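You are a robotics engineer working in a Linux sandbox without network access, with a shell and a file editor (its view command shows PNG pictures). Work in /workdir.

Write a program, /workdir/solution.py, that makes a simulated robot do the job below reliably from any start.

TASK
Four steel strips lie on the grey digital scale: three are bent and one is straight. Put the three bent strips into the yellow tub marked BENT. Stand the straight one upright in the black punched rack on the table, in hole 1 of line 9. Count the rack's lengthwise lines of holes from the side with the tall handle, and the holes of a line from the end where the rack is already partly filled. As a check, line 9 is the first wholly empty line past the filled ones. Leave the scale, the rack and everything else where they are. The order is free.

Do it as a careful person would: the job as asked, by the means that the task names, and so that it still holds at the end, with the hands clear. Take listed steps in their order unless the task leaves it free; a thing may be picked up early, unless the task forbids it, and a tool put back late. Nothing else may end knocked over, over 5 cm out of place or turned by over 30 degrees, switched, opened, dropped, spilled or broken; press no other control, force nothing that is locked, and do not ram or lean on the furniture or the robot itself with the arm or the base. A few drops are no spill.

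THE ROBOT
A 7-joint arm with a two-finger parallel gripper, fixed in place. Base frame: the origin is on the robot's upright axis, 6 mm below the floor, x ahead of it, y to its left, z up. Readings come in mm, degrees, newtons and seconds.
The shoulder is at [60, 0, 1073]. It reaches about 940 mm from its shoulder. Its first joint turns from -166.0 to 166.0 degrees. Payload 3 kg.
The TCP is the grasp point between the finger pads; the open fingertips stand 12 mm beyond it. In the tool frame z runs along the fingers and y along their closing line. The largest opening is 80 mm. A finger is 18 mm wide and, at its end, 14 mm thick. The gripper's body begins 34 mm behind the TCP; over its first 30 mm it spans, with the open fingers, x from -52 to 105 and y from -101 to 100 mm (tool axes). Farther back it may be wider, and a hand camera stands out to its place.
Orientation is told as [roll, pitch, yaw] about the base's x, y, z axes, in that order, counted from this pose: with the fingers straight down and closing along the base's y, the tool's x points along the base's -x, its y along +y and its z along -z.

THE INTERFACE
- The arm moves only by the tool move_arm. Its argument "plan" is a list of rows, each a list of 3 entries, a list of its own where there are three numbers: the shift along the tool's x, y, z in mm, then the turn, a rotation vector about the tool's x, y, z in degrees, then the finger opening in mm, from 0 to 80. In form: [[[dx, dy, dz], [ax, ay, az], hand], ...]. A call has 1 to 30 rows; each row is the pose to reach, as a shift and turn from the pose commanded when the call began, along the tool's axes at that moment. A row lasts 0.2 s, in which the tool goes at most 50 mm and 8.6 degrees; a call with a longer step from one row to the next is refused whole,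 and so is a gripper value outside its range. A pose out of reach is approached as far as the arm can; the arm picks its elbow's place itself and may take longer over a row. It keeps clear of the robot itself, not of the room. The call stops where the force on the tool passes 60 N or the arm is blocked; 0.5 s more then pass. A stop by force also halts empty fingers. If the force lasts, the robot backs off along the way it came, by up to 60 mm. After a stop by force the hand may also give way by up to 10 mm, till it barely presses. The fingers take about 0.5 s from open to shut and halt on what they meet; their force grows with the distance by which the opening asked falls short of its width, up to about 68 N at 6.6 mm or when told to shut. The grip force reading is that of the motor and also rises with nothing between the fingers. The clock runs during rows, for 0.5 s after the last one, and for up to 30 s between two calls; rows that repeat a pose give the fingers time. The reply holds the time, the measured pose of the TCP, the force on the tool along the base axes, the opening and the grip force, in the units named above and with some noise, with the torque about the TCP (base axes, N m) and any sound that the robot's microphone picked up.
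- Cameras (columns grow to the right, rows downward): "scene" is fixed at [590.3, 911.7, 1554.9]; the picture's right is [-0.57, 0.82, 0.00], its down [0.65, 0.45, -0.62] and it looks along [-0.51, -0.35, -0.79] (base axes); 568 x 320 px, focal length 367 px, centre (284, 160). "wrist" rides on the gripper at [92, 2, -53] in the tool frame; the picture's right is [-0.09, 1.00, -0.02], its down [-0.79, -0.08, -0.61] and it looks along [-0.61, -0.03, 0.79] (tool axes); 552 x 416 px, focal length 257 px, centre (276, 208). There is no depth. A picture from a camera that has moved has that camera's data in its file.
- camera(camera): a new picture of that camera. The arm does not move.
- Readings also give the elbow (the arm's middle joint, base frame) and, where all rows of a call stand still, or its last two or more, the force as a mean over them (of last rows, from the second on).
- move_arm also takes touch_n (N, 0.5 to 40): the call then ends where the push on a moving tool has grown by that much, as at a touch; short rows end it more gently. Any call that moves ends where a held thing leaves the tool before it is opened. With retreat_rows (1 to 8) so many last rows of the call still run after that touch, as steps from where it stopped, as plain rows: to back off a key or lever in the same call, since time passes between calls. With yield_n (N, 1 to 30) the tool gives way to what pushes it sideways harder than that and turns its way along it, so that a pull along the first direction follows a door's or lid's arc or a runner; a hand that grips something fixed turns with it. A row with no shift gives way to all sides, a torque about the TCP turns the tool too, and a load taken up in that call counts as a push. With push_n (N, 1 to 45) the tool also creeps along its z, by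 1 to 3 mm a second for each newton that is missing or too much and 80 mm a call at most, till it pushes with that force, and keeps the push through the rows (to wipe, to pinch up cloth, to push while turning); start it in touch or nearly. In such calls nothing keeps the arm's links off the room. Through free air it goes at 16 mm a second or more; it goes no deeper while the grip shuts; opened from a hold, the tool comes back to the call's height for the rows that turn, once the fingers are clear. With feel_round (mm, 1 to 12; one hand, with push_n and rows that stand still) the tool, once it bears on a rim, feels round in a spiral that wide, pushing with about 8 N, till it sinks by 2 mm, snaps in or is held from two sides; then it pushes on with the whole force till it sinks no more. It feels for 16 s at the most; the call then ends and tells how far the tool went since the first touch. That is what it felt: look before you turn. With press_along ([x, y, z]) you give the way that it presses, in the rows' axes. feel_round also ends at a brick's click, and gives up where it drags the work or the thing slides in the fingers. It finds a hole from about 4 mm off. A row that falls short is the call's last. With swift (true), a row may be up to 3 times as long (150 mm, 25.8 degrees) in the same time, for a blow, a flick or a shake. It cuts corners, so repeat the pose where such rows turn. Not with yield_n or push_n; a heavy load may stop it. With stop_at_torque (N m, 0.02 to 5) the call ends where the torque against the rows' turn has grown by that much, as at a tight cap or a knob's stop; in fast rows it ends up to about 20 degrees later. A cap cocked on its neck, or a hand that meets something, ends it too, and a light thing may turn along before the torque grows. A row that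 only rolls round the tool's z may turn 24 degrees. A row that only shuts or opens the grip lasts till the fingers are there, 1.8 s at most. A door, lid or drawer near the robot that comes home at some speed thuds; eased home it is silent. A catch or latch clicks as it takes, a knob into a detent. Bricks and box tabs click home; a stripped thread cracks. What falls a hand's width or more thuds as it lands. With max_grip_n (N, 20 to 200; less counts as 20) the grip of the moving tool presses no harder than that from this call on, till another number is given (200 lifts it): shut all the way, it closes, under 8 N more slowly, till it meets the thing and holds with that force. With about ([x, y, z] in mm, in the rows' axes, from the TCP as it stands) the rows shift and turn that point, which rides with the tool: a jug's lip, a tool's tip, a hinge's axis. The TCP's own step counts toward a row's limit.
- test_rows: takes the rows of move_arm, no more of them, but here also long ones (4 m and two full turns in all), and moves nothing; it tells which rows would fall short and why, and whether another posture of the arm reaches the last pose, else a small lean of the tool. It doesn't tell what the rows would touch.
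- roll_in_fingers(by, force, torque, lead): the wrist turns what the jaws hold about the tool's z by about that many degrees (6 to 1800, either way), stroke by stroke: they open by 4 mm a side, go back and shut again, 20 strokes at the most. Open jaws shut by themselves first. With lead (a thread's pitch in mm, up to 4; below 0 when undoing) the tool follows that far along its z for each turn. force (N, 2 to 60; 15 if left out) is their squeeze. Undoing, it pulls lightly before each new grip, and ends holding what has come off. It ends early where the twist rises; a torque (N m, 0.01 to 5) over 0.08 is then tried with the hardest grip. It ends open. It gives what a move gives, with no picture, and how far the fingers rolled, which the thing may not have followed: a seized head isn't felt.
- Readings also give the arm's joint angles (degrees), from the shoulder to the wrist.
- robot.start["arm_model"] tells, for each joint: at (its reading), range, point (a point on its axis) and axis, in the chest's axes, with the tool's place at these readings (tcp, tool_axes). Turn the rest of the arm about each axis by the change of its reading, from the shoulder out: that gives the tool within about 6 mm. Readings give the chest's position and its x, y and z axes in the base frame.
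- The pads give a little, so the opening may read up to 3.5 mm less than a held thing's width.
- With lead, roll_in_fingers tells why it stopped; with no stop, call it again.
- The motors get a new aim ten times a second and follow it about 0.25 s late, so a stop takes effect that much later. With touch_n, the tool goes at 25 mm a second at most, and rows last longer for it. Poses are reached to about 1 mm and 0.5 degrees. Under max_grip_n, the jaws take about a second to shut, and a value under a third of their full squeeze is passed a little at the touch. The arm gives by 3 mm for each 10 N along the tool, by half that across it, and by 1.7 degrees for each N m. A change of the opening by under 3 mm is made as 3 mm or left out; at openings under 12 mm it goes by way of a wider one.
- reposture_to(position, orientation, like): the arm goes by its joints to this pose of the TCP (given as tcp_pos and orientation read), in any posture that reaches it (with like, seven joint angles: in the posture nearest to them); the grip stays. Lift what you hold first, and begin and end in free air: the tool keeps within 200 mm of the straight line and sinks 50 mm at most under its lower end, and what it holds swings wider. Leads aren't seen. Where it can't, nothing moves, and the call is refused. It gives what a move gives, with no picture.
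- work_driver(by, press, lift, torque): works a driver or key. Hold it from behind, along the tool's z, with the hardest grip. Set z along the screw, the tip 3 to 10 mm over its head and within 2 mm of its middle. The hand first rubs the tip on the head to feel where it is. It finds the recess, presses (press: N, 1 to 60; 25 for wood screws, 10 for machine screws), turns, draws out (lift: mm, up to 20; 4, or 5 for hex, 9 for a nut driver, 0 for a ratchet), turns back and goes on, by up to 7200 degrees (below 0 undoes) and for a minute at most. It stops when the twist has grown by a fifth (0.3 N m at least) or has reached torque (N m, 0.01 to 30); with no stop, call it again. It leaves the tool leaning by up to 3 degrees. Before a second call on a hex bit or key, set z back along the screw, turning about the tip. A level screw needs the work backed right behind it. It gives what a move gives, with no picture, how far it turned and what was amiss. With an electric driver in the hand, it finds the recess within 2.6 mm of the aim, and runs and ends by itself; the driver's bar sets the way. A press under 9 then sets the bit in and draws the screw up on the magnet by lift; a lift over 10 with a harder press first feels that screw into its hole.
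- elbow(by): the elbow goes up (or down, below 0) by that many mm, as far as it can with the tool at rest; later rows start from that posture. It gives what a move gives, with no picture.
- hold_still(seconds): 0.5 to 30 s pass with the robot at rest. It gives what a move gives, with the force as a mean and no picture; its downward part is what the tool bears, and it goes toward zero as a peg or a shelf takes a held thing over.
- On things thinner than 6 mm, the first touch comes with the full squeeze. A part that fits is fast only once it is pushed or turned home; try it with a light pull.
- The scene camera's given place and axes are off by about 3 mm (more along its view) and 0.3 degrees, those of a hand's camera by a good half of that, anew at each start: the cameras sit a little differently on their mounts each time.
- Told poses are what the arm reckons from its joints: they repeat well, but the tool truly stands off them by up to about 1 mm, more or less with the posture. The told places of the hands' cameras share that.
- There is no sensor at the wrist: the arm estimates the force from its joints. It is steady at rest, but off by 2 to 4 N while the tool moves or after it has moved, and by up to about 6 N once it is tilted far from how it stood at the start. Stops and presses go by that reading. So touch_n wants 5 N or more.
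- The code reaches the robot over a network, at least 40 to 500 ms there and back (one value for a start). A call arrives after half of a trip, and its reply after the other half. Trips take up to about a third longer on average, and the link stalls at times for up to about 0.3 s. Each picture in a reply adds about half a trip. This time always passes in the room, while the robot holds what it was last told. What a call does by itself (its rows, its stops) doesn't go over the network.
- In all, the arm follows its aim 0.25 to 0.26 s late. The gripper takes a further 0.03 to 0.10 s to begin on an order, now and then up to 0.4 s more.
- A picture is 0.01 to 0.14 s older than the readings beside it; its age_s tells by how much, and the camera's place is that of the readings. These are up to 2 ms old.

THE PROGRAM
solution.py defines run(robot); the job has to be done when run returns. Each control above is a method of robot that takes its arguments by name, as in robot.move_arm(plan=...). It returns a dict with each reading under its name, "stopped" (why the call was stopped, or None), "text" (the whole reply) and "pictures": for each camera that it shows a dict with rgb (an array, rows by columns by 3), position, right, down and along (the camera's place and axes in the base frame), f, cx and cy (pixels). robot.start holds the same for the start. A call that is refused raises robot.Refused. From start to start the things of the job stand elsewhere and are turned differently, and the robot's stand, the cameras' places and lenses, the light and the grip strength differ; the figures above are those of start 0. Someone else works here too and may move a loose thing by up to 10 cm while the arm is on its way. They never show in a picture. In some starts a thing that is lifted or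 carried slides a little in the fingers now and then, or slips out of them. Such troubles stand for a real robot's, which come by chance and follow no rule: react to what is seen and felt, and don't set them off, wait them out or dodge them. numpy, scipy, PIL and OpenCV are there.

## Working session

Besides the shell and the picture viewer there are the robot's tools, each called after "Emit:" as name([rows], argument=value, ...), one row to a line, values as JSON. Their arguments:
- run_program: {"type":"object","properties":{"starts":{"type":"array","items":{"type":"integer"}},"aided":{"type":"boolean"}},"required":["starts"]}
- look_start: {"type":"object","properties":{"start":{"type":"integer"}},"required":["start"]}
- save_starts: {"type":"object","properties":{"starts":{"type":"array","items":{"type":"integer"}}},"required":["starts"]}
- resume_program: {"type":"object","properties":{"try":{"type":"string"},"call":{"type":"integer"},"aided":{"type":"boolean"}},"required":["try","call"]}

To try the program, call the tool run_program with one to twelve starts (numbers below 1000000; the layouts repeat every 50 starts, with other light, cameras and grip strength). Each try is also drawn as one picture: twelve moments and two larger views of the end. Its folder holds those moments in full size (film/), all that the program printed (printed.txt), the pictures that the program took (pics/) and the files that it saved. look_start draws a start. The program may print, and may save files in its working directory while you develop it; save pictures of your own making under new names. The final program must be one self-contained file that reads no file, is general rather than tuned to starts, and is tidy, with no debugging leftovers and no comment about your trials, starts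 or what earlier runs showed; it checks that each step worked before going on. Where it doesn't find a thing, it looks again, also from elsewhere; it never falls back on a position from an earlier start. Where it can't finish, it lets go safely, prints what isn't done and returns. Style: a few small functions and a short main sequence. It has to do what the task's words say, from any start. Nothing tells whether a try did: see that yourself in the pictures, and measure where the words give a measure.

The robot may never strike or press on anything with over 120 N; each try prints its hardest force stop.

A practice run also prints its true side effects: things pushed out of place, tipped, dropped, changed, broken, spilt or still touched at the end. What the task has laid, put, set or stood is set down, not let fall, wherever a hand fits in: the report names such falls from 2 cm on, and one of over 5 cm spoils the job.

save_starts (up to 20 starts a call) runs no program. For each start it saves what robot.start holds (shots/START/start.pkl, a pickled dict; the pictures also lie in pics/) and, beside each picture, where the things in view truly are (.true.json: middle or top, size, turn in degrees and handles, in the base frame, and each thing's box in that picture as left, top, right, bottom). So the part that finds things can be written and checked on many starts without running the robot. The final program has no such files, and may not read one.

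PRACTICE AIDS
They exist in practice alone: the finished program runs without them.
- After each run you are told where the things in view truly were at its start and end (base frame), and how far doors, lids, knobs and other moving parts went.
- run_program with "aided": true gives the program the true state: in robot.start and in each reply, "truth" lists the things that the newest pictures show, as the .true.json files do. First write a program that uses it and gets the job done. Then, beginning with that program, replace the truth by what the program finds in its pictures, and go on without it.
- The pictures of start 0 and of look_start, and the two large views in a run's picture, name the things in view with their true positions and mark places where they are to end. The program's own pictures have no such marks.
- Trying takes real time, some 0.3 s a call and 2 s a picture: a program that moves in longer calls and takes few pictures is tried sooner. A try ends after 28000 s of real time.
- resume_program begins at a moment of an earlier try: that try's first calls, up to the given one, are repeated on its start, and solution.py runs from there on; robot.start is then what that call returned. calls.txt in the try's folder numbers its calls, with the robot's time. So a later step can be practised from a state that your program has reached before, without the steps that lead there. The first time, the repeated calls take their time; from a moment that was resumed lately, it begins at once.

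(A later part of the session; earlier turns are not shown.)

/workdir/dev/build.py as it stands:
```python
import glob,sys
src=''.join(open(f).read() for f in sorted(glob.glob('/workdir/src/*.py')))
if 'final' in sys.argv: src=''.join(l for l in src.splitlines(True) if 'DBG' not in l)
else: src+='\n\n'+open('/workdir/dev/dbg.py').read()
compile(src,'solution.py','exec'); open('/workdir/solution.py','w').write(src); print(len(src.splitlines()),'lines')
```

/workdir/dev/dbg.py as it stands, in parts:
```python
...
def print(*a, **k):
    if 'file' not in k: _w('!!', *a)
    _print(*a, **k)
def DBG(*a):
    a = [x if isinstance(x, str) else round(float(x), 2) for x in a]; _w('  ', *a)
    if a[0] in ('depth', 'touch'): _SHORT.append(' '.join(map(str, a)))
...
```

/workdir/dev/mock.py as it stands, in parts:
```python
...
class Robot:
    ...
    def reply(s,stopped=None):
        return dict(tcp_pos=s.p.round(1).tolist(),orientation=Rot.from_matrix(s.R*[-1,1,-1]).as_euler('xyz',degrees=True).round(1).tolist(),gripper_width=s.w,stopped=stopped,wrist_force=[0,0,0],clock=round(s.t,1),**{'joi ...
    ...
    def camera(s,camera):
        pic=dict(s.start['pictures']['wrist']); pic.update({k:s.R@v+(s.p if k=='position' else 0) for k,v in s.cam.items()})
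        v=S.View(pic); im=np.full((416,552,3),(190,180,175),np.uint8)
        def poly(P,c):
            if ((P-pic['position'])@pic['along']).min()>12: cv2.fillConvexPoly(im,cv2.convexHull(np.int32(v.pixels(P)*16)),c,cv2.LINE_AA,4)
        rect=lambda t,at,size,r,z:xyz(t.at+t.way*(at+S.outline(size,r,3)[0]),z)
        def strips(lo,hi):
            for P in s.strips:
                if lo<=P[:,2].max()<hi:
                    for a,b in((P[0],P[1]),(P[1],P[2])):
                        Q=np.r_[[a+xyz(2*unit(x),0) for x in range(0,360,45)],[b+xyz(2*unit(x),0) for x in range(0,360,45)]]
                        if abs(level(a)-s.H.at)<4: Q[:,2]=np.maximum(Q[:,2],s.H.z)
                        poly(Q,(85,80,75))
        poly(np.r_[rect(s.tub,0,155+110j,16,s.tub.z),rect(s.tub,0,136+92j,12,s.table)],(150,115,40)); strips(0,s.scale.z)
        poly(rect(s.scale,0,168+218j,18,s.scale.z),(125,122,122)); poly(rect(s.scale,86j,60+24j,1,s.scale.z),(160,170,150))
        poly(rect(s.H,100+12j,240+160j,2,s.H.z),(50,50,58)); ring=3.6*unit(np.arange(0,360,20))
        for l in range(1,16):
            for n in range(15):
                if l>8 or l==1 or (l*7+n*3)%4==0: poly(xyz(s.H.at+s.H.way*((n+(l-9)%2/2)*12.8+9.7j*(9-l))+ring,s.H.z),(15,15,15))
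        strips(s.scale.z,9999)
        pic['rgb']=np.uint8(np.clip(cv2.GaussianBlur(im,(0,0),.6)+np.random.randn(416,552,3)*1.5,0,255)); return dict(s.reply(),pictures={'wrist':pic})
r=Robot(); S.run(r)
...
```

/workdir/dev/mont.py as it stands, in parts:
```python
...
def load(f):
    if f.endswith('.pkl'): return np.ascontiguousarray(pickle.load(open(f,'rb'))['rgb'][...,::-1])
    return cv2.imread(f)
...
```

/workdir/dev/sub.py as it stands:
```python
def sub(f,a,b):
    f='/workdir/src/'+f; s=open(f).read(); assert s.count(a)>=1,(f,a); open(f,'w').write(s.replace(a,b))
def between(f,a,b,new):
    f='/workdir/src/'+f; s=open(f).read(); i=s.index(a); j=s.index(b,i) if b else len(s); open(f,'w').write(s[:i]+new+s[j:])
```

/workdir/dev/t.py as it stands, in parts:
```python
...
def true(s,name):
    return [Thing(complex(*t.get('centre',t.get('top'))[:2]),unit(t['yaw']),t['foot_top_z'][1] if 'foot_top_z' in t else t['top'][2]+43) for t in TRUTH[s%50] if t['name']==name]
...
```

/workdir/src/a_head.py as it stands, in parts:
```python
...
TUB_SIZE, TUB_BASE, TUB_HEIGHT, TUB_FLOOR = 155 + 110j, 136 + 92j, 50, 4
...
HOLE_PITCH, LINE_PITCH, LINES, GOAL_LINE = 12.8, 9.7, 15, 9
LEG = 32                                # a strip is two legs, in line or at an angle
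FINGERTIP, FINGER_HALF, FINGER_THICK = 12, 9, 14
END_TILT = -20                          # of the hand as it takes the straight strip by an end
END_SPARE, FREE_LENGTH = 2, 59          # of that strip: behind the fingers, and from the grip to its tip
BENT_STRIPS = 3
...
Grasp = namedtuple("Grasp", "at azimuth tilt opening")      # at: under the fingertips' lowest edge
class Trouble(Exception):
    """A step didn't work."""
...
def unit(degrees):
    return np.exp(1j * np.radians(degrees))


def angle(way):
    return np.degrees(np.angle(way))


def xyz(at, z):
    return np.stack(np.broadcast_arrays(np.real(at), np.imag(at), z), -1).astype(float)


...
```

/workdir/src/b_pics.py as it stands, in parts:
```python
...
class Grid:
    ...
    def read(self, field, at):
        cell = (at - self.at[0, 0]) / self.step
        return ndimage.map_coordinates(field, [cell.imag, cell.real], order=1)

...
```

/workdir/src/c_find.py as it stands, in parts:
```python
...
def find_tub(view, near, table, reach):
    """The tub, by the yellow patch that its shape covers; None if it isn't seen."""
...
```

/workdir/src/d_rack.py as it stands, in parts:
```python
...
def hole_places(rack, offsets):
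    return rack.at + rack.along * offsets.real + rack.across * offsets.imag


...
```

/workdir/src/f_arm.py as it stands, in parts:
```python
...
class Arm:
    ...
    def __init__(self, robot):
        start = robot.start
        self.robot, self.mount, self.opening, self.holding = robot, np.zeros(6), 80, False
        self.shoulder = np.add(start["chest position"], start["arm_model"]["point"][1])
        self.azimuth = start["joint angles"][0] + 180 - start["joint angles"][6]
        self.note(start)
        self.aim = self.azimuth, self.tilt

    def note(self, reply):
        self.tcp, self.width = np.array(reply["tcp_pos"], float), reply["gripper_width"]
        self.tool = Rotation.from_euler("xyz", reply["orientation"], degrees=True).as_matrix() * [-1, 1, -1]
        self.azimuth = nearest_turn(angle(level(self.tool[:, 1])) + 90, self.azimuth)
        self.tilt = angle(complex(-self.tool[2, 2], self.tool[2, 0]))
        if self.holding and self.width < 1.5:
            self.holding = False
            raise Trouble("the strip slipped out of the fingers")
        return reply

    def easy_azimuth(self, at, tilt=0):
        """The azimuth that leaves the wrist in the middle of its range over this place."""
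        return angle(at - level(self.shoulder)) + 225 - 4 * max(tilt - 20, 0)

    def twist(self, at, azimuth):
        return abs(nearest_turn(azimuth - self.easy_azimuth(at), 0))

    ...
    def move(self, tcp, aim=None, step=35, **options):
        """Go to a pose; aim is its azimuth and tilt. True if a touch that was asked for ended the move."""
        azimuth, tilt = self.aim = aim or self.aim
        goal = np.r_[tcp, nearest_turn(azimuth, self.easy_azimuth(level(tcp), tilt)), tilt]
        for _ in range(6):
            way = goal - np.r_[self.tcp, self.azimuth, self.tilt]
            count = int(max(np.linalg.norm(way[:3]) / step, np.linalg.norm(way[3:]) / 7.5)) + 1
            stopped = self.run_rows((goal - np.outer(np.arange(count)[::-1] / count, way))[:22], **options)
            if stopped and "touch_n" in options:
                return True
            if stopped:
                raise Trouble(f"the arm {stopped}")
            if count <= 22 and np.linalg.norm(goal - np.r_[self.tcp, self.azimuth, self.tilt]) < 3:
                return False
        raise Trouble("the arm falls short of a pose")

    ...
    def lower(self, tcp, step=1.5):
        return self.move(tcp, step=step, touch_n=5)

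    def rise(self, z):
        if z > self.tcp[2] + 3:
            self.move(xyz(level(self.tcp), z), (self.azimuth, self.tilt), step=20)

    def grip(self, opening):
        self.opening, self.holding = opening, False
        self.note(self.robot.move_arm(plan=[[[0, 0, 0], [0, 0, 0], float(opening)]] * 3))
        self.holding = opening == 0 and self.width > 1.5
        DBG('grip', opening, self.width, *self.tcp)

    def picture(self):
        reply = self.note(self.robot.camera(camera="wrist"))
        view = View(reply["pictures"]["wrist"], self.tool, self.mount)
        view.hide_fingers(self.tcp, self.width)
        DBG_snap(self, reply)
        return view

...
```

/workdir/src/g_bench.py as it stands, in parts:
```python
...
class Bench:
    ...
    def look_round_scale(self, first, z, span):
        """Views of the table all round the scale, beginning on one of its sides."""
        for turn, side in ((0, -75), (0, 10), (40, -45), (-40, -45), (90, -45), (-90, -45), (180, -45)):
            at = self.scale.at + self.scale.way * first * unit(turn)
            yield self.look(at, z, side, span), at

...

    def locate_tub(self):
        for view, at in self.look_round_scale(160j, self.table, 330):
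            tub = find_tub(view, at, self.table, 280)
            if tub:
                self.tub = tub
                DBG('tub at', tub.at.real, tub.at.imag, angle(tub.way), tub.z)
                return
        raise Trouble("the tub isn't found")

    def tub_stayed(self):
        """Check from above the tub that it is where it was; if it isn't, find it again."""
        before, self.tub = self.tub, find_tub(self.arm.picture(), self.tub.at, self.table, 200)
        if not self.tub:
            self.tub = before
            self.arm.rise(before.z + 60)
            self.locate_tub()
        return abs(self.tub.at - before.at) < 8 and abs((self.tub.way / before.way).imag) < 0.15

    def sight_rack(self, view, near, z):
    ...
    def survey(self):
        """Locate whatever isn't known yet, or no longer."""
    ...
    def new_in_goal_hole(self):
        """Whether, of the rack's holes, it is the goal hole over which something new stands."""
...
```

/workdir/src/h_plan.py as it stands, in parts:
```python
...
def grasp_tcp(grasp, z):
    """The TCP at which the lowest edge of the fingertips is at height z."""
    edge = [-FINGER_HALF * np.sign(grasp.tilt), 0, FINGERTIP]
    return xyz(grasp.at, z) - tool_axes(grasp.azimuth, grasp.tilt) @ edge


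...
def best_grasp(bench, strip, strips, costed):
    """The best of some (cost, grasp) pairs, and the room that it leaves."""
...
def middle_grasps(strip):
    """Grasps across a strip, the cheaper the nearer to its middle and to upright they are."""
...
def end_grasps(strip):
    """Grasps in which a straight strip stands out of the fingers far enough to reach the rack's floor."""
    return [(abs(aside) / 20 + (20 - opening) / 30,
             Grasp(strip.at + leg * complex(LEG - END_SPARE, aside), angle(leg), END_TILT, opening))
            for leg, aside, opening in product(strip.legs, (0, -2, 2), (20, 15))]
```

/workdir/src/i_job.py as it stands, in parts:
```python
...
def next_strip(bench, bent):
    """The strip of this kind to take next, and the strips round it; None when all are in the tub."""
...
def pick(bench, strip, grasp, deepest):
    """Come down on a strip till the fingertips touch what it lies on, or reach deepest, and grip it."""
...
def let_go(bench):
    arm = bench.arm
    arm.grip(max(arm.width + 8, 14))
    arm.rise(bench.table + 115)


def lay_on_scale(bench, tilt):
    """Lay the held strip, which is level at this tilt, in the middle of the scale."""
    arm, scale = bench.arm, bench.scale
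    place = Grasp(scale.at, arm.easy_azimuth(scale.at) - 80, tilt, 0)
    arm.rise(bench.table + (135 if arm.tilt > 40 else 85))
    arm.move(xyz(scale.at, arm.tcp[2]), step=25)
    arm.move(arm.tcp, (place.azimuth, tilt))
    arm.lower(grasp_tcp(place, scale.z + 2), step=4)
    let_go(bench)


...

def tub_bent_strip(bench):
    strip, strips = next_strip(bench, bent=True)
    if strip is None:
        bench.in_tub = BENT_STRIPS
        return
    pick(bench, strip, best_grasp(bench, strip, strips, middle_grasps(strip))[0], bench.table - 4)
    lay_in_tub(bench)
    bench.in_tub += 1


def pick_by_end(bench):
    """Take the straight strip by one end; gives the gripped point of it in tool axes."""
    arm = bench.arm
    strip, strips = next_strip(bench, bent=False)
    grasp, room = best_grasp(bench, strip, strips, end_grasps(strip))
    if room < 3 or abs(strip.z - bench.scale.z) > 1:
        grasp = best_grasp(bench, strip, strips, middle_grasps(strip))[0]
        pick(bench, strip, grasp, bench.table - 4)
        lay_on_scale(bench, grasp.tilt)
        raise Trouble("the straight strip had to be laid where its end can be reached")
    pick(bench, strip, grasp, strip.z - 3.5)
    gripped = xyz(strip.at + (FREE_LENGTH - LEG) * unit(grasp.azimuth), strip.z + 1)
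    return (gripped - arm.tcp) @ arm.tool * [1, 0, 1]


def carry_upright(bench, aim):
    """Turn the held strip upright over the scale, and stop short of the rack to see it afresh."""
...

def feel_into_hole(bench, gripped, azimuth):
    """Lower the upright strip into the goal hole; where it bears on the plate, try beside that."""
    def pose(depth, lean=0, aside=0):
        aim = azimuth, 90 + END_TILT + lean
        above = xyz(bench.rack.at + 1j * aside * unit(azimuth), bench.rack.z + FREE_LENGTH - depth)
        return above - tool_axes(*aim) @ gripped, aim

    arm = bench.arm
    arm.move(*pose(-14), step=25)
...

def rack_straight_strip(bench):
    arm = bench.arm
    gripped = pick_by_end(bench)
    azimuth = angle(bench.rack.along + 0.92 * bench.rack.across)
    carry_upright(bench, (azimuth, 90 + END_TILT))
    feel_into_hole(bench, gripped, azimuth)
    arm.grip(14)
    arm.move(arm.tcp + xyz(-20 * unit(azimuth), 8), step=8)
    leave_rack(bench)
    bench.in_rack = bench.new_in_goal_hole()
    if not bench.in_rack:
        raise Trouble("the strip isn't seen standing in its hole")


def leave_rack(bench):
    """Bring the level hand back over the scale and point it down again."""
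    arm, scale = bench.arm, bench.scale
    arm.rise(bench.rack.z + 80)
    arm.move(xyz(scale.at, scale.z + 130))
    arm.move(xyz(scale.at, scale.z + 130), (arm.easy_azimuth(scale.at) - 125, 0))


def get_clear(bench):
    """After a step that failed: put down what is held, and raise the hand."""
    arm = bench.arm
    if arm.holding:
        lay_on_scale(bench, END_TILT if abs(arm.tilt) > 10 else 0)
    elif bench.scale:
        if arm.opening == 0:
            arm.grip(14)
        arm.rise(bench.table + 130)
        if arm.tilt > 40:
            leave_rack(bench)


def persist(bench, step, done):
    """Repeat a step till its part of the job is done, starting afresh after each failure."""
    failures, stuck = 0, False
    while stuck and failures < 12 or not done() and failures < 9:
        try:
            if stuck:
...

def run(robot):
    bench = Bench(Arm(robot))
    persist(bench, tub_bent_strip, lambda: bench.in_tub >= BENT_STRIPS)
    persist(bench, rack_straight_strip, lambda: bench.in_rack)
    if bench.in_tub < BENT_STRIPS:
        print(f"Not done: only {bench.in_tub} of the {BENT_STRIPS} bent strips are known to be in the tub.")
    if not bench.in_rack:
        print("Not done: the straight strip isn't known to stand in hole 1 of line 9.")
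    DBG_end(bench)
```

```bash
cd /workdir && sed -i '1a cv2.setNumThreads(1)' dev/mock.py && cat > dev/mk.sh <<'E'
#!/bin/bash
# usage: mk.sh "0" "4 slip1" ...
export OMP_NUM_THREADS=1 OPENBLAS_NUM_THREADS=1
cd /workdir; python3 dev/build.py || exit
printf '%s\n' "$@" | xargs -P2 -I{} bash -c 'python3 dev/mock.py {} > "tmp/m_{}.txt" 2>&1'
for s in "$@"; do echo "== $s: unreachable $(grep -c UNREACH "tmp/m_$s.txt")"; grep -v UNREACH "tmp/m_$s.txt" | cut -c1-220 | tail -${TAIL:-6}; done
E
chmod +x dev/mk.sh; while pgrep -f mock.py >/dev/null; do sleep 5; [ $((++n)) -gt 40 ] && break; done; for s in 0 4 9 18 27 40 47; do echo == $s; grep -c UNREACH tmp/m$s.txt; grep -v UNREACH tmp/m$s.txt | cut -c1-300 | tail -8; done
```

```text
== 0
9
end 3 True (389.1+731.2j) 805.7 touch 0.03|touch 0.0|touch 0.0|touch 0.05|depth 0.0 0.0 41.64 215
0 t 183 tub [True, True, True, False] hole 0.1
== 4
11
end 3 True (409+610j) 792.0 touch -0.01|touch 0.0|touch 0.0|touch 0.05|depth 0.0 0.0 44.49 216
4 t 187 tub [True, True, True, False] hole 0.1
== 9
13
end 3 True (286.1+731.1j) 800.9 touch -0.08|touch 0.0|touch 0.0|touch 0.05|depth 0.0 0.0 42.88 215
9 t 172 tub [True, True, True, False] hole 0.1
== 18
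10
end 3 True (346.1+738j) 801.9 touch 0.11|touch 0.0|touch 0.0|touch 0.05|depth 0.0 0.0 42.96 215
18 t 170 tub [True, True, True, False] hole 0.1
== 27
5
end 3 True (711.1+242j) 796.0 touch -0.05|touch 0.0|touch 0.0|touch 0.05|depth 0.0 0.0 43.37 216
27 t 176 tub [True, True, True, False] hole 0.1
== 40
11
end 3 True (335.1+647j) 800.9 touch 0.04|touch 0.0|touch 0.0|touch -3.45|depth 0.0 0.0 41.88 211
40 t 170 tub [True, True, True, False] hole 0.1
== 47
8
end 3 True (318.2+684.1j) 801.9 touch -0.06|touch 0.0|touch 0.0|touch 0.05|depth 0.0 0.0 41.53 212
47 t 189 tub [True, True, True, False] hole 0.1
```

```bash
cd /workdir && tail -42 tmp/mock0/log.txt | cut -c1-200; python3 - <<'E'
import pickle,json,numpy as np
for s in (0,4,9,18,27,37,40,47):
    st=pickle.load(open(f'/workdir/shots/{s}/start.pkl','rb')); T=json.load(open(f'/workdir/shots/{s}/pics/000_scene.true.json'))['things']
    sc=[t for t in T if t['name']=='digital scale'][0]
    print(s, sc['centre'], round(np.degrees(np.arctan2(sc['centre'][1],sc['centre'][0]-60))), round(np.hypot(sc['centre'][1],sc['centre'][0]-60)), 'u',(sc['yaw']+360)%360-180, st['joint angles'])
print(st['arm_model'])
E
```

```text
snap 25 175
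go [239.6, 632.4, 928.4, 268.5, 16.0] 6  err [0.0, 0.0, -0.0] F [0, 0, 0] w 80.0 q [75, 37, 0, 84, -4, 75, -12] t 126.0 
snap 26 175
   scale 0.89 0.07 0.23
   strips S0.87@229+665j
   grasp 7.5 0.0 253.06 647.54 -36.15 -20.0 20.0
go [249.5, 650.1, 855.4, 323.8, -20.0] 9  err [-0.0, -0.1, -0.1] F [0, 0, 0] w 20.0 q [70, 36, 1, 101, 30, 41, -95] t 128.8 
snap 27 211
   hover 0.85 0.15
go [249.5, 650.1, 796.4, 323.8, -20.0] 4  err [-0.0, -0.0, 0.0] F [0, 0, 0] w 20.0 q [71, 43, 1, 99, 32, 36, -99] t 130.6 
go [249.5, 650.1, 784.9, 323.8, -20.0] 8 T err [0.1, -0.0, 3.5] F [0, 0, 0] w 20.0 q [71, 44, 0, 99, 33, 36, -100] t 132.6 touch
   touch 0.05
   grip 0.0 3.7 249.6 650.1 788.4
go [249.6, 650.1, 834.0, 323.8, -20.0] 3  err [0.0, 0.0, 0.0] F [0, 0, 0] w 3.7 q [72, 39, -1, 100, 32, 39, -97] t 135.6 
go [242.2, 613.3, 844.0, 173.4, 0.0] 21  err [-0.0, 0.1, 0.0] F [0, 0, 0] w 3.7 q [74, 33, -1, 107, 1, 40, 80] t 140.8 
go [242.2, 613.3, 878.0, 77.9, 70.0] 16  err [0.1, -0.0, 0.0] F [0, 0, 0] w 3.7 q [76, 26, -4, 122, 161, 35, 13] t 145.0 
go [352.6, 657.3, 884.0, 77.9, 70.0] 5  err [-0.0, 0.2, -0.1] F [0, 0, 0] w 3.7 q [67, 35, -2, 106, 157, 33, 16] t 147.0 
snap 28 212
   rack 148.0 70.0 26.35 24.63 0.18 0.3 0.3 0.2
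   adjust 0.01 -0.01 -0.06 -0.01 -0.01 -0.01 0.01 -0.0 -0.0 -0.0 0.0
   rack at 388.99 731.0 43.0 806.01
go [386.2, 717.9, 877.7, 77.9, 70.0] 3  err [-0.1, 0.0, -0.1] F [0, 0, 0] w 3.7 q [66, 46, -1, 88, 152, 26, 22] t 148.6 
snap 29 214
   adjust 0.02 0.05 -0.04 -0.06 -0.09 -0.02 0.03 -0.0 0.13 -0.1 -0.2
   rack at 389.15 731.17 42.99 805.74 49.0 5.81 0.0 12.15
go [386.3, 718.1, 873.4, 77.9, 70.0] 1  err [-0.0, 0.0, 0.1] F [0, 0, 0] w 3.7 q [66, 47, -1, 87, 152, 26, 21] t 149.8 
go [386.3, 718.1, 855.4, 77.9, 70.0] 13 T err [0.1, -0.1, -0.0] F [0, 0, 0] w 3.7 q [65, 49, 0, 87, 153, 27, 20] t 153.4 
go [386.3, 718.1, 818.4, 77.9, 70.0] 19 T err [-0.0, 0.0, 3.4] F [0, 0, 0] w 3.7 q [63, 53, 2, 85, 154, 29, 17] t 157.8 touch
   depth 0.0 0.0 41.64
   grip 14.0 14.0 386.3 718.1 821.8
go [382.1, 698.5, 829.8, 77.9, 70.0] 3  err [0.0, -0.0, 0.0] F [0, 0, 0] w 14.0 q [63, 49, 2, 91, 155, 31, 16] t 160.8 
go [382.1, 698.5, 885.7, 77.9, 70.0] 3  err [0.0, 0.0, -0.0] F [0, 0, 0] w 14.0 q [65, 42, 0, 93, 152, 28, 20] t 162.4 
go [242.2, 613.3, 904.0, 77.9, 70.0] 5  err [-0.0, 0.1, 0.1] F [0, 0, 0] w 14.0 q [70, 34, -3, 107, 161, 32, 14] t 164.4 
go [242.2, 613.3, 904.0, 173.4, 0.0] 16  err [-0.0, 0.1, 0.0] F [0, 0, 0] w 14.0 q [74, 27, -1, 107, 0, 46, 80] t 168.6 
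go [368.1, 709.0, 903.4, 334.5, 12.0] 22  err [0.0, -0.0, -0.0] F [0, 0, 0] w 80.0 q [69, 54, 1, 60, -13, 67, -80] t 174.0 
snap 30 215
go [379.8, 720.7, 904.4, 174.5, -16.0] 22  err [0.0, -0.0, -0.0] F [0, 0, 0] w 80.0 q [69, 54, -1, 62, -17, 61, 83] t 179.4 
snap 31 215
go [398.1, 708.8, 906.5, 254.5, -8.0] 11  err [-0.0, 0.1, 0.1] F [0, 0, 0] w 80.0 q [64, 50, 1, 69, 1, 53, -11] t 182.6 
snap 32 215
   hole change 0.04 0.01 0.01 0.77 0.02 0.01 0.13 0.02 0.02 0.01 0.02 0.02
!! end 3 True (389.1+731.2j) 805.7 touch 0.03|touch 0.0|touch 0.0|touch 0.05|depth 0.0 0.0 41.64 215
0 [242.0, 613.0, 765.0] 73 639 u 48.0 [75.5, -30.8, 1.5, 155.3, 1.0, 55.5, 76.2]
4 [245.0, 496.0, 751.0] 70 529 u 48.0 [43.6, -20.2, 0.2, 134.8, 0.3, 65.3, 43.8]
9 [152.0, 597.0, 760.0] 81 604 u 51.0 [57.0, -8.2, 0.3, 121.0, -0.1, 67.3, 57.2]
18 [204.0, 619.0, 761.0] 77 636 u 54.0 [70.4, -18.3, 0.8, 133.8, 0.2, 64.4, 71.0]
27 [522.0, 268.0, 755.0] 30 534 u 16.0 [20.1, -31.9, -2.4, 156.8, -1.6, 55.1, 19.0]
37 [236.0, 560.0, 763.0] 73 587 u 43.0 [50.8, -25.2, 46.6, 142.8, 21.7, 57.1, 82.3]
40 [181.0, 517.0, 760.0] 77 531 u 45.0 [75.4, -12.7, 32.2, 129.7, 7.7, 61.3, 103.2]
47 [175.0, 533.0, 761.0] 78 545 u 49.0 [85.4, -17.5, 24.0, 138.1, 8.3, 58.3, 104.0]
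{'at': [85.38, -17.48, 24.01, 138.1, 8.28, 58.26, 104.0], 'range': [[-164.0, 164.0], [-99.0, 99.0], [-164.0, 164.0], [6.0, 174.0], [-164.0, 164.0], [-33.0, 179.0], [-209.0, 119.0]], 'point': [[60.0, 0.0, 0.0], [60.0, 0.0, 0.0], [52.4, -94.6, 301.4], [24.7, -20.3, 324.0], [-76.3, 335.3, 191.2], [-76.3, 335.3, 191.2], [-97.6, 420.6, 84.2]], 'axis': [[0.0, 0.0, 1.0], [-0.9968, 0.0806, 0.0], [-0.0242, -0.2995, 0.9538], [-0.9418, -0.3132, -0.1222], [-0.206, 0.8248, -0.5266], [-0.9702, -0.2422, 0.0002], [-0.0001, -0.0006, -1.0]], 'slides': [False, False, False, False, False, False, False], 'tcp': [-97.7, 420.5, -15.8], 'tool_axes': [[-1.0, -0.0002, 0.0001], [-0.0002, 1.0, -0.0006], [-0.0001, -0.0006, -1.0]]}
```

```bash
cd /workdir && python3 - <<'E'
exec(open('dev/sub.py').read())
sub('a_head.py','''END_TILT = -20                          # of the hand as it takes the straight strip by an end
''','''END_TILT, UPRIGHT = -20, 70             # of the hand as it takes the straight strip, and as it stands it
''')
sub('f_arm.py','225 - 4 * max(tilt - 20, 0)','225 - 3.7 * max(tilt - 20, 0)')
sub('f_arm.py','''        self.aim = self.azimuth, self.tilt

''','''        self.aim, self.grip_tilt = (self.azimuth, self.tilt), 0

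''')
sub('f_arm.py','''        self.tool = Rotation.from_euler("xyz"''','''        self.force = np.linalg.norm(reply["wrist_force"])
        self.tool = Rotation.from_euler("xyz"''')
sub('f_arm.py','''            if stopped:
                raise Trouble(f"the arm {stopped}")
            if count <= 22 and np.linalg.norm(goal - np.r_[self.tcp, self.azimuth, self.tilt]) < 3:
                return False
''','''            if not stopped and np.linalg.norm(goal - np.r_[self.tcp, self.azimuth, self.tilt]) < 3:
                return False
            if stopped or self.force > 15:
                raise Trouble(f"a move ended early ({stopped or 'the hand presses on something'})")
''')
sub('f_arm.py','''        self.opening, self.holding = opening, False
''','''        self.opening, self.holding, self.grip_tilt = opening, False, self.aim[1]
''')
sub('g_bench.py','''    def locate_tub(self):
        for view, at in self.look_round_scale(160j, self.table, 330):
            tub = find_tub(view, at, self.table, 280)
            if tub:
                self.tub = tub
                DBG('tub at', tub.at.real, tub.at.imag, angle(tub.way), tub.z)
                return
        raise Trouble("the tub isn't found")
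''','''    def sight_tub(self, view, near):
        tub = find_tub(view, near, self.table, 260)
        if tub:
            reversed_ends = self.tub and (tub.way / self.tub.way).real < 0
            self.tub = tub._replace(way=-tub.way) if reversed_ends else tub
            DBG('tub at', tub.at.real, tub.at.imag, angle(tub.way), tub.z)
        return tub

    def locate_tub(self):
        if not any(self.sight_tub(view, at) for view, at in self.look_round_scale(160j, self.table, 330)):
            raise Trouble("the tub isn't found")
''')
between('g_bench.py','''        before, self.tub = self.tub, find_tub''','''        return abs(self.tub.at''','''        before = self.tub
        if not self.sight_tub(self.arm.picture(), before.at):
            self.arm.rise(before.z + 60)
            self.locate_tub()
''')
between('i_job.py','def lay_on_scale','def tub_bent_strip','''def lay_on_scale(bench):
    """Lay the held strip in the middle of the scale."""
    arm, scale = bench.arm, bench.scale
    place = Grasp(scale.at, arm.easy_azimuth(scale.at) - 80, arm.grip_tilt, 0)
    if arm.tilt > 40:
        leave_rack(bench)
    arm.rise(bench.table + 85)
    arm.move(xyz(scale.at, arm.tcp[2]), step=25)
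    arm.move(arm.tcp, (place.azimuth, place.tilt))
    arm.lower(grasp_tcp(place, scale.z + 2), step=4)
    let_go(bench)


def lay_in_tub(bench):
    """Carry the held strip low over the rim and lay it across the tub's floor, beside the others."""
    arm, scale = bench.arm, bench.scale
    over_rim = bench.table + TUB_HEIGHT + FINGERTIP + 4 + abs(arm.tilt)
    heading = unit(angle(bench.tub.at - scale.at))
    arm.rise(over_rim + 8)
    arm.move(xyz(scale.at + 70 * heading, over_rim + 8), (angle(-heading), 0), step=25)
    arm.move(xyz(bench.tub.at, over_rim), step=25)
    if not bench.tub_stayed():
        arm.move(xyz(bench.tub.at, arm.tcp[2]), (angle(-heading), 0), step=25)
        if not bench.tub_stayed():
            raise Trouble("the views of the tub don't agree")

    tub = bench.tub
    spot = tub.at + 24 * (bench.in_tub - 1) * tub.way
    azimuth = min((angle(tub.way) + turn for turn in (90, -90)), key=lambda a: arm.twist(spot, a))
    arm.move(xyz(spot, over_rim), (azimuth, 0), step=25)
    low = bench.table + TUB_FLOOR + FINGERTIP + 7
    arm.lower(xyz(spot, low), step=4)
    if arm.tcp[2] > low + 20:
        raise Trouble("the hand doesn't get down into the tub")
    let_go(bench)
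    if not bench.tub_stayed():
        raise Trouble("the tub has been moved")


''')
between('i_job.py','def pick_by_end','def feel_into_hole','''def carry_upright(bench, azimuth):
    """Turn the held strip upright over the scale, and stop short of the rack to see it afresh."""
    arm, scale, rack = bench.arm, bench.scale, bench.rack
    arm.rise(scale.z + 60)
    arm.move(xyz(scale.at, scale.z + 70), (arm.easy_azimuth(scale.at) - 125, 0), step=25)
    arm.move(xyz(scale.at, rack.z + 72), (arm.easy_azimuth(scale.at, UPRIGHT), UPRIGHT))
    arm.move(xyz(hole_places(rack, -5 - 4j), rack.z + 78), (azimuth, UPRIGHT), step=25)
    bench.sight_rack(arm.picture(), rack.at, rack.z)
    if len(bench.sightings) < 4:
        raise Trouble("the rack has been moved")


''')
sub('i_job.py','90 + END_TILT + lean','UPRIGHT + lean')
between('i_job.py','def rack_straight_strip','def run(robot)','''def rack_straight_strip(bench):
    """Stand the straight strip in the rack; if neither of its ends is free, lay it elsewhere first."""
    arm = bench.arm
    strip, strips = next_strip(bench, bent=False)
    grasp, room = best_grasp(bench, strip, strips, end_grasps(strip))
    if room < 3 or abs(strip.z - bench.scale.z) > 1:
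        pick(bench, strip, best_grasp(bench, strip, strips, middle_grasps(strip))[0], bench.table - 4)
        lay_on_scale(bench)
        return
    pick(bench, strip, grasp, strip.z - 3.5)
    gripped = (xyz(strip.at + (FREE_LENGTH - LEG) * unit(grasp.azimuth), strip.z + 1) - arm.tcp) @ arm.tool
    azimuth = angle(bench.rack.along / HOLE_PITCH + bench.rack.across / LINE_PITCH)
    carry_upright(bench, azimuth)
    feel_into_hole(bench, gripped * [1, 0, 1], azimuth)
    arm.grip(14)
    arm.move(arm.tcp + xyz(-20 * unit(azimuth), 8), step=8)
    leave_rack(bench)
    bench.in_rack = bench.new_in_goal_hole()
    if not bench.in_rack:
        raise Trouble("the strip isn't seen standing in its hole")


def leave_rack(bench):
    """Bring the level hand back over the scale and point it down again."""
    arm, scale = bench.arm, bench.scale
    arm.rise(bench.rack.z + 80)
    arm.move(xyz(scale.at, scale.z + 125), (arm.easy_azimuth(scale.at, UPRIGHT), UPRIGHT))
    arm.move(xyz(scale.at, scale.z + 125), (arm.easy_azimuth(scale.at) - 125, 0))


def get_clear(bench):
    """After a step that failed: put down what is held, and raise the hand."""
    arm = bench.arm
    if arm.holding:
        lay_on_scale(bench)
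    elif bench.scale:
        if arm.opening == 0:
            arm.grip(14)
        arm.rise(bench.table + 130)
        if arm.tilt > 40:
            leave_rack(bench)


def persist(bench, step, done):
    """Repeat a step till its part of the job is done, starting afresh after each failure."""
    stuck = False
    for spare in range(24, 0, -1):
        try:
            if stuck:
                get_clear(bench)
            elif done() or spare < 4:
                return
            else:
                bench.survey()
                step(bench)
            stuck = False
        except (Trouble, bench.arm.robot.Refused) as trouble:
            print(f"Starting a step afresh: {trouble}.")
            stuck = True


''')
E
time dev/mk.sh 0 9 "40 slip1" "4 slip4" "18 tub" "27 rack" "47 scale"
```

```text
995 lines
== 0: unreachable 0
end 3 True (389.2+731.1j) 805.9 touch 0.02|touch 0.0|touch 0.0|touch 0.05|depth 0.0 0.0 41.9 19
0 t 182 tub [True, True, True, False] hole 0.2
== 9: unreachable 0
end 3 True (286.1+731.1j) 800.8 touch 0.0|touch 0.0|touch 0.0|touch 0.05|depth 0.0 0.0 42.72 18
9 t 171 tub [True, True, True, False] hole 0.2
== 40 slip1: unreachable 0
Starting a step afresh: the strip slipped out of the fingers.
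COLLISION 17.001204054171694 [ 98.9602     609.63908053 765.1962907 ]
end 3 True (335.1+647.1j) 800.9 touch -0.17|touch 0.0|touch 0.0|touch 0.01|touch -3.45|depth 0.0 0.0 41.78 33
40 t 204 tub [True, True, True, False] hole 0.1
== 4 slip4: unreachable 0
Starting a step afresh: the strip slipped out of the fingers.
end 3 True (409+610.1j) 792.0 touch 0.1|touch 0.0|touch 0.0|touch 0.05|touch 0.0|touch 0.05|depth 0.0 0.0 43.04 35
4 t 264 tub [True, True, True, False] hole 0.1
== 18 tub: unreachable 23
end 3 True (346.2+738j) 801.8 touch 0.14|touch 0.0|touch 0.0|touch 0.05|depth 0.0 0.0 43.42 19
18 t 179 tub [False, True, True, False] hole 0.2
== 27 rack: unreachable 0
Starting a step afresh: the rack has been moved.
end 3 True (707.7+291.8j) 795.8 touch -0.01|touch 0.0|touch 0.0|touch 0.05|touch 0.11|depth 0.0 0.0 42.78 23
27 t 230 tub [True, True, True, False] hole 0.2
== 47 scale: unreachable 0
Starting a step afresh: the scale has been moved.
end 3 True (318.1+684.1j) 802.0 touch -0.1|touch 0.0|touch 0.0|touch 0.05|depth 0.0 0.0 41.43 19
47 t 198 tub [True, True, True, False] hole 0.1
real	1m30.133s
user	2m40.733s
sys	0m4.383s
```

Emit:
run_program(starts=[0,59,27], aided=true)

```text
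start 0: the program crashed; ended at 4 s after 2 calls; force stops 0; side effects: none; picture: runs/008_start0/film.png
truly, at the start (base frame, mm): fallen strip middle [228.0, 666.0, 775.0], turned -36.0 degrees; next free hole in row nine top [389.0, 731.0, 763.0], turned 43.0 degrees; bent strip middle [330.0, 614.0, 775.0], turned -55.0 degrees; reject tub middle [51.0, 777.0, 781.0], turned 136.0 degrees; bent strip middle [172.0, 605.0, 775.0], turned -2.0 degrees; bent strip middle [284.0, 557.0, 775.0], turned 15.0 degrees; digital scale tare button middle [142.0, 630.0, 776.0], slid to -0.0 (shut 0.0, open 2.0); digital scale middle [242.0, 613.0, 765.0], turned -132.0 degrees
truly, at the end (base frame, mm): fallen strip middle [228.0, 666.0, 775.0], turned -36.0 degrees; next free hole in row nine top [389.0, 731.0, 763.0], turned 43.0 degrees; bent strip middle [330.0, 614.0, 775.0], turned -55.0 degrees; reject tub middle [51.0, 777.0, 781.0], turned 136.0 degrees; bent strip middle [172.0, 605.0, 775.0], turned -2.0 degrees; bent strip middle [284.0, 557.0, 775.0], turned 15.0 degrees; digital scale middle [242.0, 613.0, 765.0], turned -132.0 degrees; digital scale tare button middle [142.0, 630.0, 776.0], slid to -0.0 (shut 0.0, open 2.0); steel strip middle [287.0, 752.0, 771.0], turned 159.0 degrees; steel strip middle [298.0, 747.0, 769.0], turned -174.0 degrees; steel strip middle [321.0, 712.0, 759.0], turned 151.0 degrees; steel strip middle [326.0, 706.0, 757.0], turned 148.0 degrees; steel strip middle [362.0, 758.0, 795.0], turned -102.0 degrees; steel strip middle [298.0, 732.0, 757.0], turned 176.0 degrees; steel strip middle [298.0, 747.0, 763.0], turned 172.0 degrees; steel strip middle [290.0, 749.0, 761.0], turned -163.0 degrees
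truly, parts that move: digital scale tare button slides from 0 (shut) to 2 (open) mm: -0 at the start, -0 to -0 on the way, -0 at the end
Traceback (most recent call last):
  File "solution.py", line 968, in run
    persist(bench, tub_bent_strip, lambda: bench.in_tub >= BENT_STRIPS)
    ~~~~~~~^^^^^^^^^^^^^^^^^^^^^^^^^^^^^^^^^^^^^^^^^^^^^^^^^^^^^^^^^^^^
  File "solution.py", line 958, in persist
    bench.survey()
    ~~~~~~~~~~~~^^
  File "solution.py", line 648, in survey
    self.locate_scale()
    ~~~~~~~~~~~~~~~~~^^
  File "solution.py", line 596, in locate_scale
    scale = find_scale(self.look(at, z, -75, 340), at, z, 340)
                       ~~~~~~~~~^^^^^^^^^^^^^^^^^
  File "solution.py", line 577, in look
    view = self.arm.look(station)
  File "solution.py", line 547, in look
    return self.picture()
           ~~~~~~~~~~~~^^
  File "solution.py", line 524, in picture
    reply = self.note(self.robot.camera(camera="wrist"))
  File "solution.py", line 457, in note
    self.tcp, self.width = np.array(reply["tcp_pos"], float), reply["gripper_width"]
                                    ~~~~~^^^^^^^^^^^
KeyError: 'tcp_pos'

start 59: the program crashed; ended at 4 s after 2 calls; force stops 0; side effects: none; picture: runs/008_start59/film.png
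truly, at the start (base frame, mm): fallen strip middle [192.0, 616.0, 770.0], turned -31.0 degrees; next free hole in row nine top [286.0, 731.0, 758.0], turned 50.0 degrees; bent strip middle [202.0, 644.0, 770.0], turned -29.0 degrees; reject tub middle [-4.0, 722.0, 776.0], turned 43.0 degrees; bent strip middle [111.0, 642.0, 770.0], turned -48.0 degrees; bent strip middle [202.0, 523.0, 770.0], turned 179.0 degrees; digital scale middle [152.0, 597.0, 760.0], turned -129.0 degrees; steel strip middle [202.0, 698.0, 752.0], turned 151.0 degrees; steel strip middle [197.0, 703.0, 754.0], turned 154.0 degrees
truly, at the end (base frame, mm): fallen strip middle [192.0, 616.0, 770.0], turned -31.0 degrees; next free hole in row nine top [286.0, 731.0, 758.0], turned 50.0 degrees; bent strip middle [202.0, 644.0, 770.0], turned -29.0 degrees; reject tub middle [-4.0, 722.0, 776.0], turned 43.0 degrees; bent strip middle [111.0, 642.0, 770.0], turned -48.0 degrees; bent strip middle [202.0, 523.0, 770.0], turned 179.0 degrees; digital scale middle [152.0, 597.0, 760.0], turned -129.0 degrees; digital scale tare button middle [50.0, 608.0, 771.0], slid to -0.0 (shut 0.0, open 2.0); steel strip middle [256.0, 755.0, 790.0], turned -96.0 degrees; steel strip middle [270.0, 745.0, 790.0], turned -40.0 degrees; steel strip middle [183.0, 739.0, 765.0], turned 164.0 degrees; steel strip middle [197.0, 703.0, 754.0], turned 154.0 degrees; steel strip middle [242.0, 770.0, 790.0], turned -97.0 degrees; steel strip middle [194.0, 736.0, 763.0], turned -169.0 degrees; steel strip middle [202.0, 698.0, 752.0], turned 151.0 degrees; steel strip middle [268.0, 753.0, 790.0], turned -96.0 degrees
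truly, parts that move: digital scale tare button slides from 0 (shut) to 2 (open) mm: -0 at the start, -0 to -0 on the way, -0 at the end
Traceback (most recent call last):
  File "solution.py", line 968, in run
    persist(bench, tub_bent_strip, lambda: bench.in_tub >= BENT_STRIPS)
    ~~~~~~~^^^^^^^^^^^^^^^^^^^^^^^^^^^^^^^^^^^^^^^^^^^^^^^^^^^^^^^^^^^^
  File "solution.py", line 958, in persist
    bench.survey()
    ~~~~~~~~~~~~^^
  File "solution.py", line 648, in survey
    self.locate_scale()
    ~~~~~~~~~~~~~~~~~^^
  File "solution.py", line 596, in locate_scale
    scale = find_scale(self.look(at, z, -75, 340), at, z, 340)
                       ~~~~~~~~~^^^^^^^^^^^^^^^^^
  File "solution.py", line 577, in look
    view = self.arm.look(station)
  File "solution.py", line 547, in look
    return self.picture()
           ~~~~~~~~~~~~^^
  File "solution.py", line 524, in picture
    reply = self.note(self.robot.camera(camera="wrist"))
  File "solution.py", line 457, in note
    self.tcp, self.width = np.array(reply["tcp_pos"], float), reply["gripper_width"]
                                    ~~~~~^^^^^^^^^^^
KeyError: 'tcp_pos'

start 27: the program crashed; ended at 4 s after 2 calls; force stops 0; side effects: none; picture: runs/008_start27/film.png
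truly, at the start (base frame, mm): fallen strip middle [513.0, 253.0, 765.0], turned -82.0 degrees; next free hole in row nine top [711.0, 242.0, 753.0], turned 4.0 degrees; bent strip middle [517.0, 191.0, 765.0], turned 46.0 degrees; reject tub middle [469.0, 504.0, 771.0], turned 96.0 degrees; bent strip middle [468.0, 253.0, 765.0], turned 26.0 degrees; bent strip middle [586.0, 273.0, 765.0], turned 18.0 degrees; digital scale middle [522.0, 268.0, 755.0], turned -164.0 degrees; digital scale tare button middle [445.0, 335.0, 765.0], slid to -0.0 (shut 0.0, open 2.0); steel strip middle [636.0, 304.0, 752.0], turned 127.0 degrees; steel strip middle [638.0, 296.0, 747.0], turned 124.0 degrees; steel strip middle [642.0, 301.0, 748.0], turned 137.0 degrees; steel strip middle [651.0, 312.0, 751.0], turned 132.0 degrees; steel strip middle [646.0, 318.0, 750.0], turned 158.0 degrees; steel strip middle [648.0, 314.0, 748.0], turned 125.0 degrees; steel strip middle [661.0, 307.0, 752.0], turned 125.0 degrees; steel strip middle [724.0, 261.0, 785.0], turned -28.0 degrees
truly, at the end (base frame, mm): fallen strip middle [513.0, 253.0, 765.0], turned -82.0 degrees; next free hole in row nine top [711.0, 242.0, 753.0], turned 4.0 degrees; bent strip middle [517.0, 191.0, 765.0], turned 46.0 degrees; reject tub middle [469.0, 504.0, 771.0], turned 96.0 degrees; bent strip middle [468.0, 253.0, 765.0], turned 26.0 degrees; bent strip middle [586.0, 273.0, 765.0], turned 18.0 degrees; digital scale middle [522.0, 268.0, 755.0], turned -164.0 degrees; digital scale tare button middle [445.0, 335.0, 765.0], slid to -0.0 (shut 0.0, open 2.0); steel strip middle [707.0, 280.0, 785.0], turned -142.0 degrees; steel strip middle [636.0, 304.0, 752.0], turned 127.0 degrees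; steel strip middle [708.0, 301.0, 785.0], turned -143.0 degrees; steel strip middle [714.0, 271.0, 785.0], turned -142.0 degrees; steel strip middle [711.0, 309.0, 785.0], turned -143.0 degrees; steel strip middle [638.0, 296.0, 747.0], turned 124.0 degrees; steel strip middle [642.0, 301.0, 748.0], turned 137.0 degrees; steel strip middle [651.0, 312.0, 751.0], turned 132.0 degrees
truly, parts that move: digital scale tare button slides from 0 (shut) to 2 (open) mm: -0 at the start, -0 to -0 on the way, -0 at the end
Traceback (most recent call last):
  File "solution.py", line 968, in run
    persist(bench, tub_bent_strip, lambda: bench.in_tub >= BENT_STRIPS)
    ~~~~~~~^^^^^^^^^^^^^^^^^^^^^^^^^^^^^^^^^^^^^^^^^^^^^^^^^^^^^^^^^^^^
  File "solution.py", line 958, in persist
    bench.survey()
    ~~~~~~~~~~~~^^
  File "solution.py", line 648, in survey
    self.locate_scale()
    ~~~~~~~~~~~~~~~~~^^
  File "solution.py", line 596, in locate_scale
    scale = find_scale(self.look(at, z, -75, 340), at, z, 340)
                       ~~~~~~~~~^^^^^^^^^^^^^^^^^
  File "solution.py", line 577, in look
    view = self.arm.look(station)
  File "solution.py", line 547, in look
    return self.picture()
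           ~~~~~~~~~~~~^^
  File "solution.py", line 524, in picture
    reply = self.note(self.robot.camera(camera="wrist"))
  File "solution.py", line 457, in note
    self.tcp, self.width = np.array(reply["tcp_pos"], float), reply["gripper_width"]
                                    ~~~~~^^^^^^^^^^^
KeyError: 'tcp_pos'
```

```bash
cd /workdir && python3 - <<'E'
exec(open('dev/sub.py').read())
sub('f_arm.py','reply = self.note(self.robot.camera(camera="wrist"))','reply = self.robot.camera(camera="wrist")')
E
sed -i "s/return dict(s.reply(),pictures={'wrist':pic})/return dict(pictures={'wrist':pic})/" dev/mock.py; ls runs/008_start0 runs/008_start0/pics; cat runs/008_start0/log.txt runs/008_start0/calls.txt | cut -c1-250; cat dev/base.py | head -70; dev/mk.sh 0
```

```text
runs/008_start0:
calls.txt
film
film.png
log.txt
pics
printed.txt
solution.py

runs/008_start0/pics:
000_scene.json
000_scene.png
000_wrist.json
000_wrist.png
002_wrist.json
002_wrist.png
   scale 0.76 0.21 0.2
go [235.7, 616.1, 1025.7, 223.5, 16.0] 9  err [0.0, -0.3, -1.0] F [2.7, 1.3, 0.0] w 80.0 q [75, 28, -4, 85, 9, 82, 25] t 3.5 
1 3.5 s move_arm
2 3.6 s camera
import numpy as np, cv2, pickle, time
from scipy.spatial.transform import Rotation as Rot
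np.set_printoptions(suppress=True, linewidth=200)
R0 = np.diag([-1., 1., -1.])
UP = np.array([0, 0, 1.])
def hdir(a):
    a = np.radians(a); return np.array([np.cos(a), np.sin(a), 0.])
def tool(az, tilt):
    """camera side (tool x) toward azimuth az, raised by tilt"""
    h = hdir(az); t = np.radians(tilt)
    x = h*np.cos(t) + UP*np.sin(t); z = h*np.sin(t) - UP*np.cos(t)
    return np.column_stack([x, np.cross(z, x), z])
class Arm:
    def __init__(s, robot):
        s.robot = robot; s.take(robot.start); s.hand = 80 if robot.start['gripper_width']>70 else robot.start['gripper_width']; s.n = 0
        w = robot.start['pictures'].get('wrist') or robot.camera(camera='wrist')['pictures']['wrist']
        s.cam_p = s.R.T @ (w['position'] - s.p)
        s.cam_R = s.R.T @ np.column_stack([w['right'], w['down'], w['along']])
    def take(s, r):
        if 'tcp_pos' in r:
            s.last = r; s.p = np.array(r['tcp_pos'], float)
            s.R = Rot.from_euler('xyz', r['orientation'], degrees=True).as_matrix() @ R0
        return r
    def angles(s, R):
        az = np.degrees(np.arctan2(R[0,1], -R[1,1]))
        return (az - s.mid + 180) % 360 + s.mid - 180, np.degrees(np.arctan2(R[2,0], -R[2,2]))
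    def go(s, p, R=None, hand=None, step=40, turn=7.5, settle=1, **kw):
        R = s.R if R is None else R; p = np.array(p, float)
        if hand is not None: s.hand = hand
        a0, a1 = np.array(s.angles(s.R)), np.array(s.angles(R))
        n = int(max(1, np.ceil(np.linalg.norm(p-s.p)/step), np.ceil(np.linalg.norm(a1-a0)/turn)))
        rows = []
        for k in range(1, n+1):
            Rk = tool(*(a0+(a1-a0)*k/n)) if k < n else R
            rows.append([(s.R.T@(p-s.p)*k/n).tolist(), Rot.from_matrix(s.R.T@Rk).as_rotvec(degrees=True).tolist(), float(s.hand)])
        rows += [rows[-1]]*settle
        r = s.take(s.robot.move_arm(plan=rows[:30], **kw))
        print('go', np.round(p,1), a1.round(), 'err', np.round(s.p-p,1), Rot.from_matrix(R.T@s.R).as_rotvec(degrees=True).round(1), r['stopped'], 'F', r['wrist_force'], 'w', r['gripper_width'], r['gripper_force'], 'q', np.round(r['joint angles']), 't', r['clock'])
        if r['stopped']: print(r['text'])
        if n > 30 and not r['stopped']: return s.go(p, R, hand, step, turn, settle, **kw)
        return r
    def snap(s, name, cam='wrist'):
        t = time.time()
        r = s.take(s.robot.camera(camera=cam)); pic = dict(r['pictures'][cam])
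        pic.update(tcp=s.p.copy(), R=s.R.copy(), truth=r.get('truth'), width=s.last['gripper_width'])
        pickle.dump(pic, open(f'{s.n:02d}_{name}.pkl', 'wb')); s.n += 1
        print('snap', s.n-1, name)
        for q in pic['truth'] or []:
            if 'strip' in q['name'] and q['name'] != 'steel strip' and np.linalg.norm(q['centre']-s.p) < 60: print('   ', q['name'], q['centre'], 'tool', (s.R.T@(q['centre']-s.p)).round(1), q['yaw'], q['tilt'], q['foot_top_z'])
        return pic
    def cam_to(s, c, R, **kw):
        return s.go(np.array(c) - R @ s.cam_p, R, **kw)
def find(truth, name):
    return [t for t in truth if t['name'] == name]
995 lines
== 0: unreachable 0
end 3 True (389.2+731.1j) 805.9 touch 0.08|touch 0.0|touch 0.0|touch 0.05|depth 0.0 0.0 42.22 17
0 t 182 tub [True, True, True, False] hole 0.2
```

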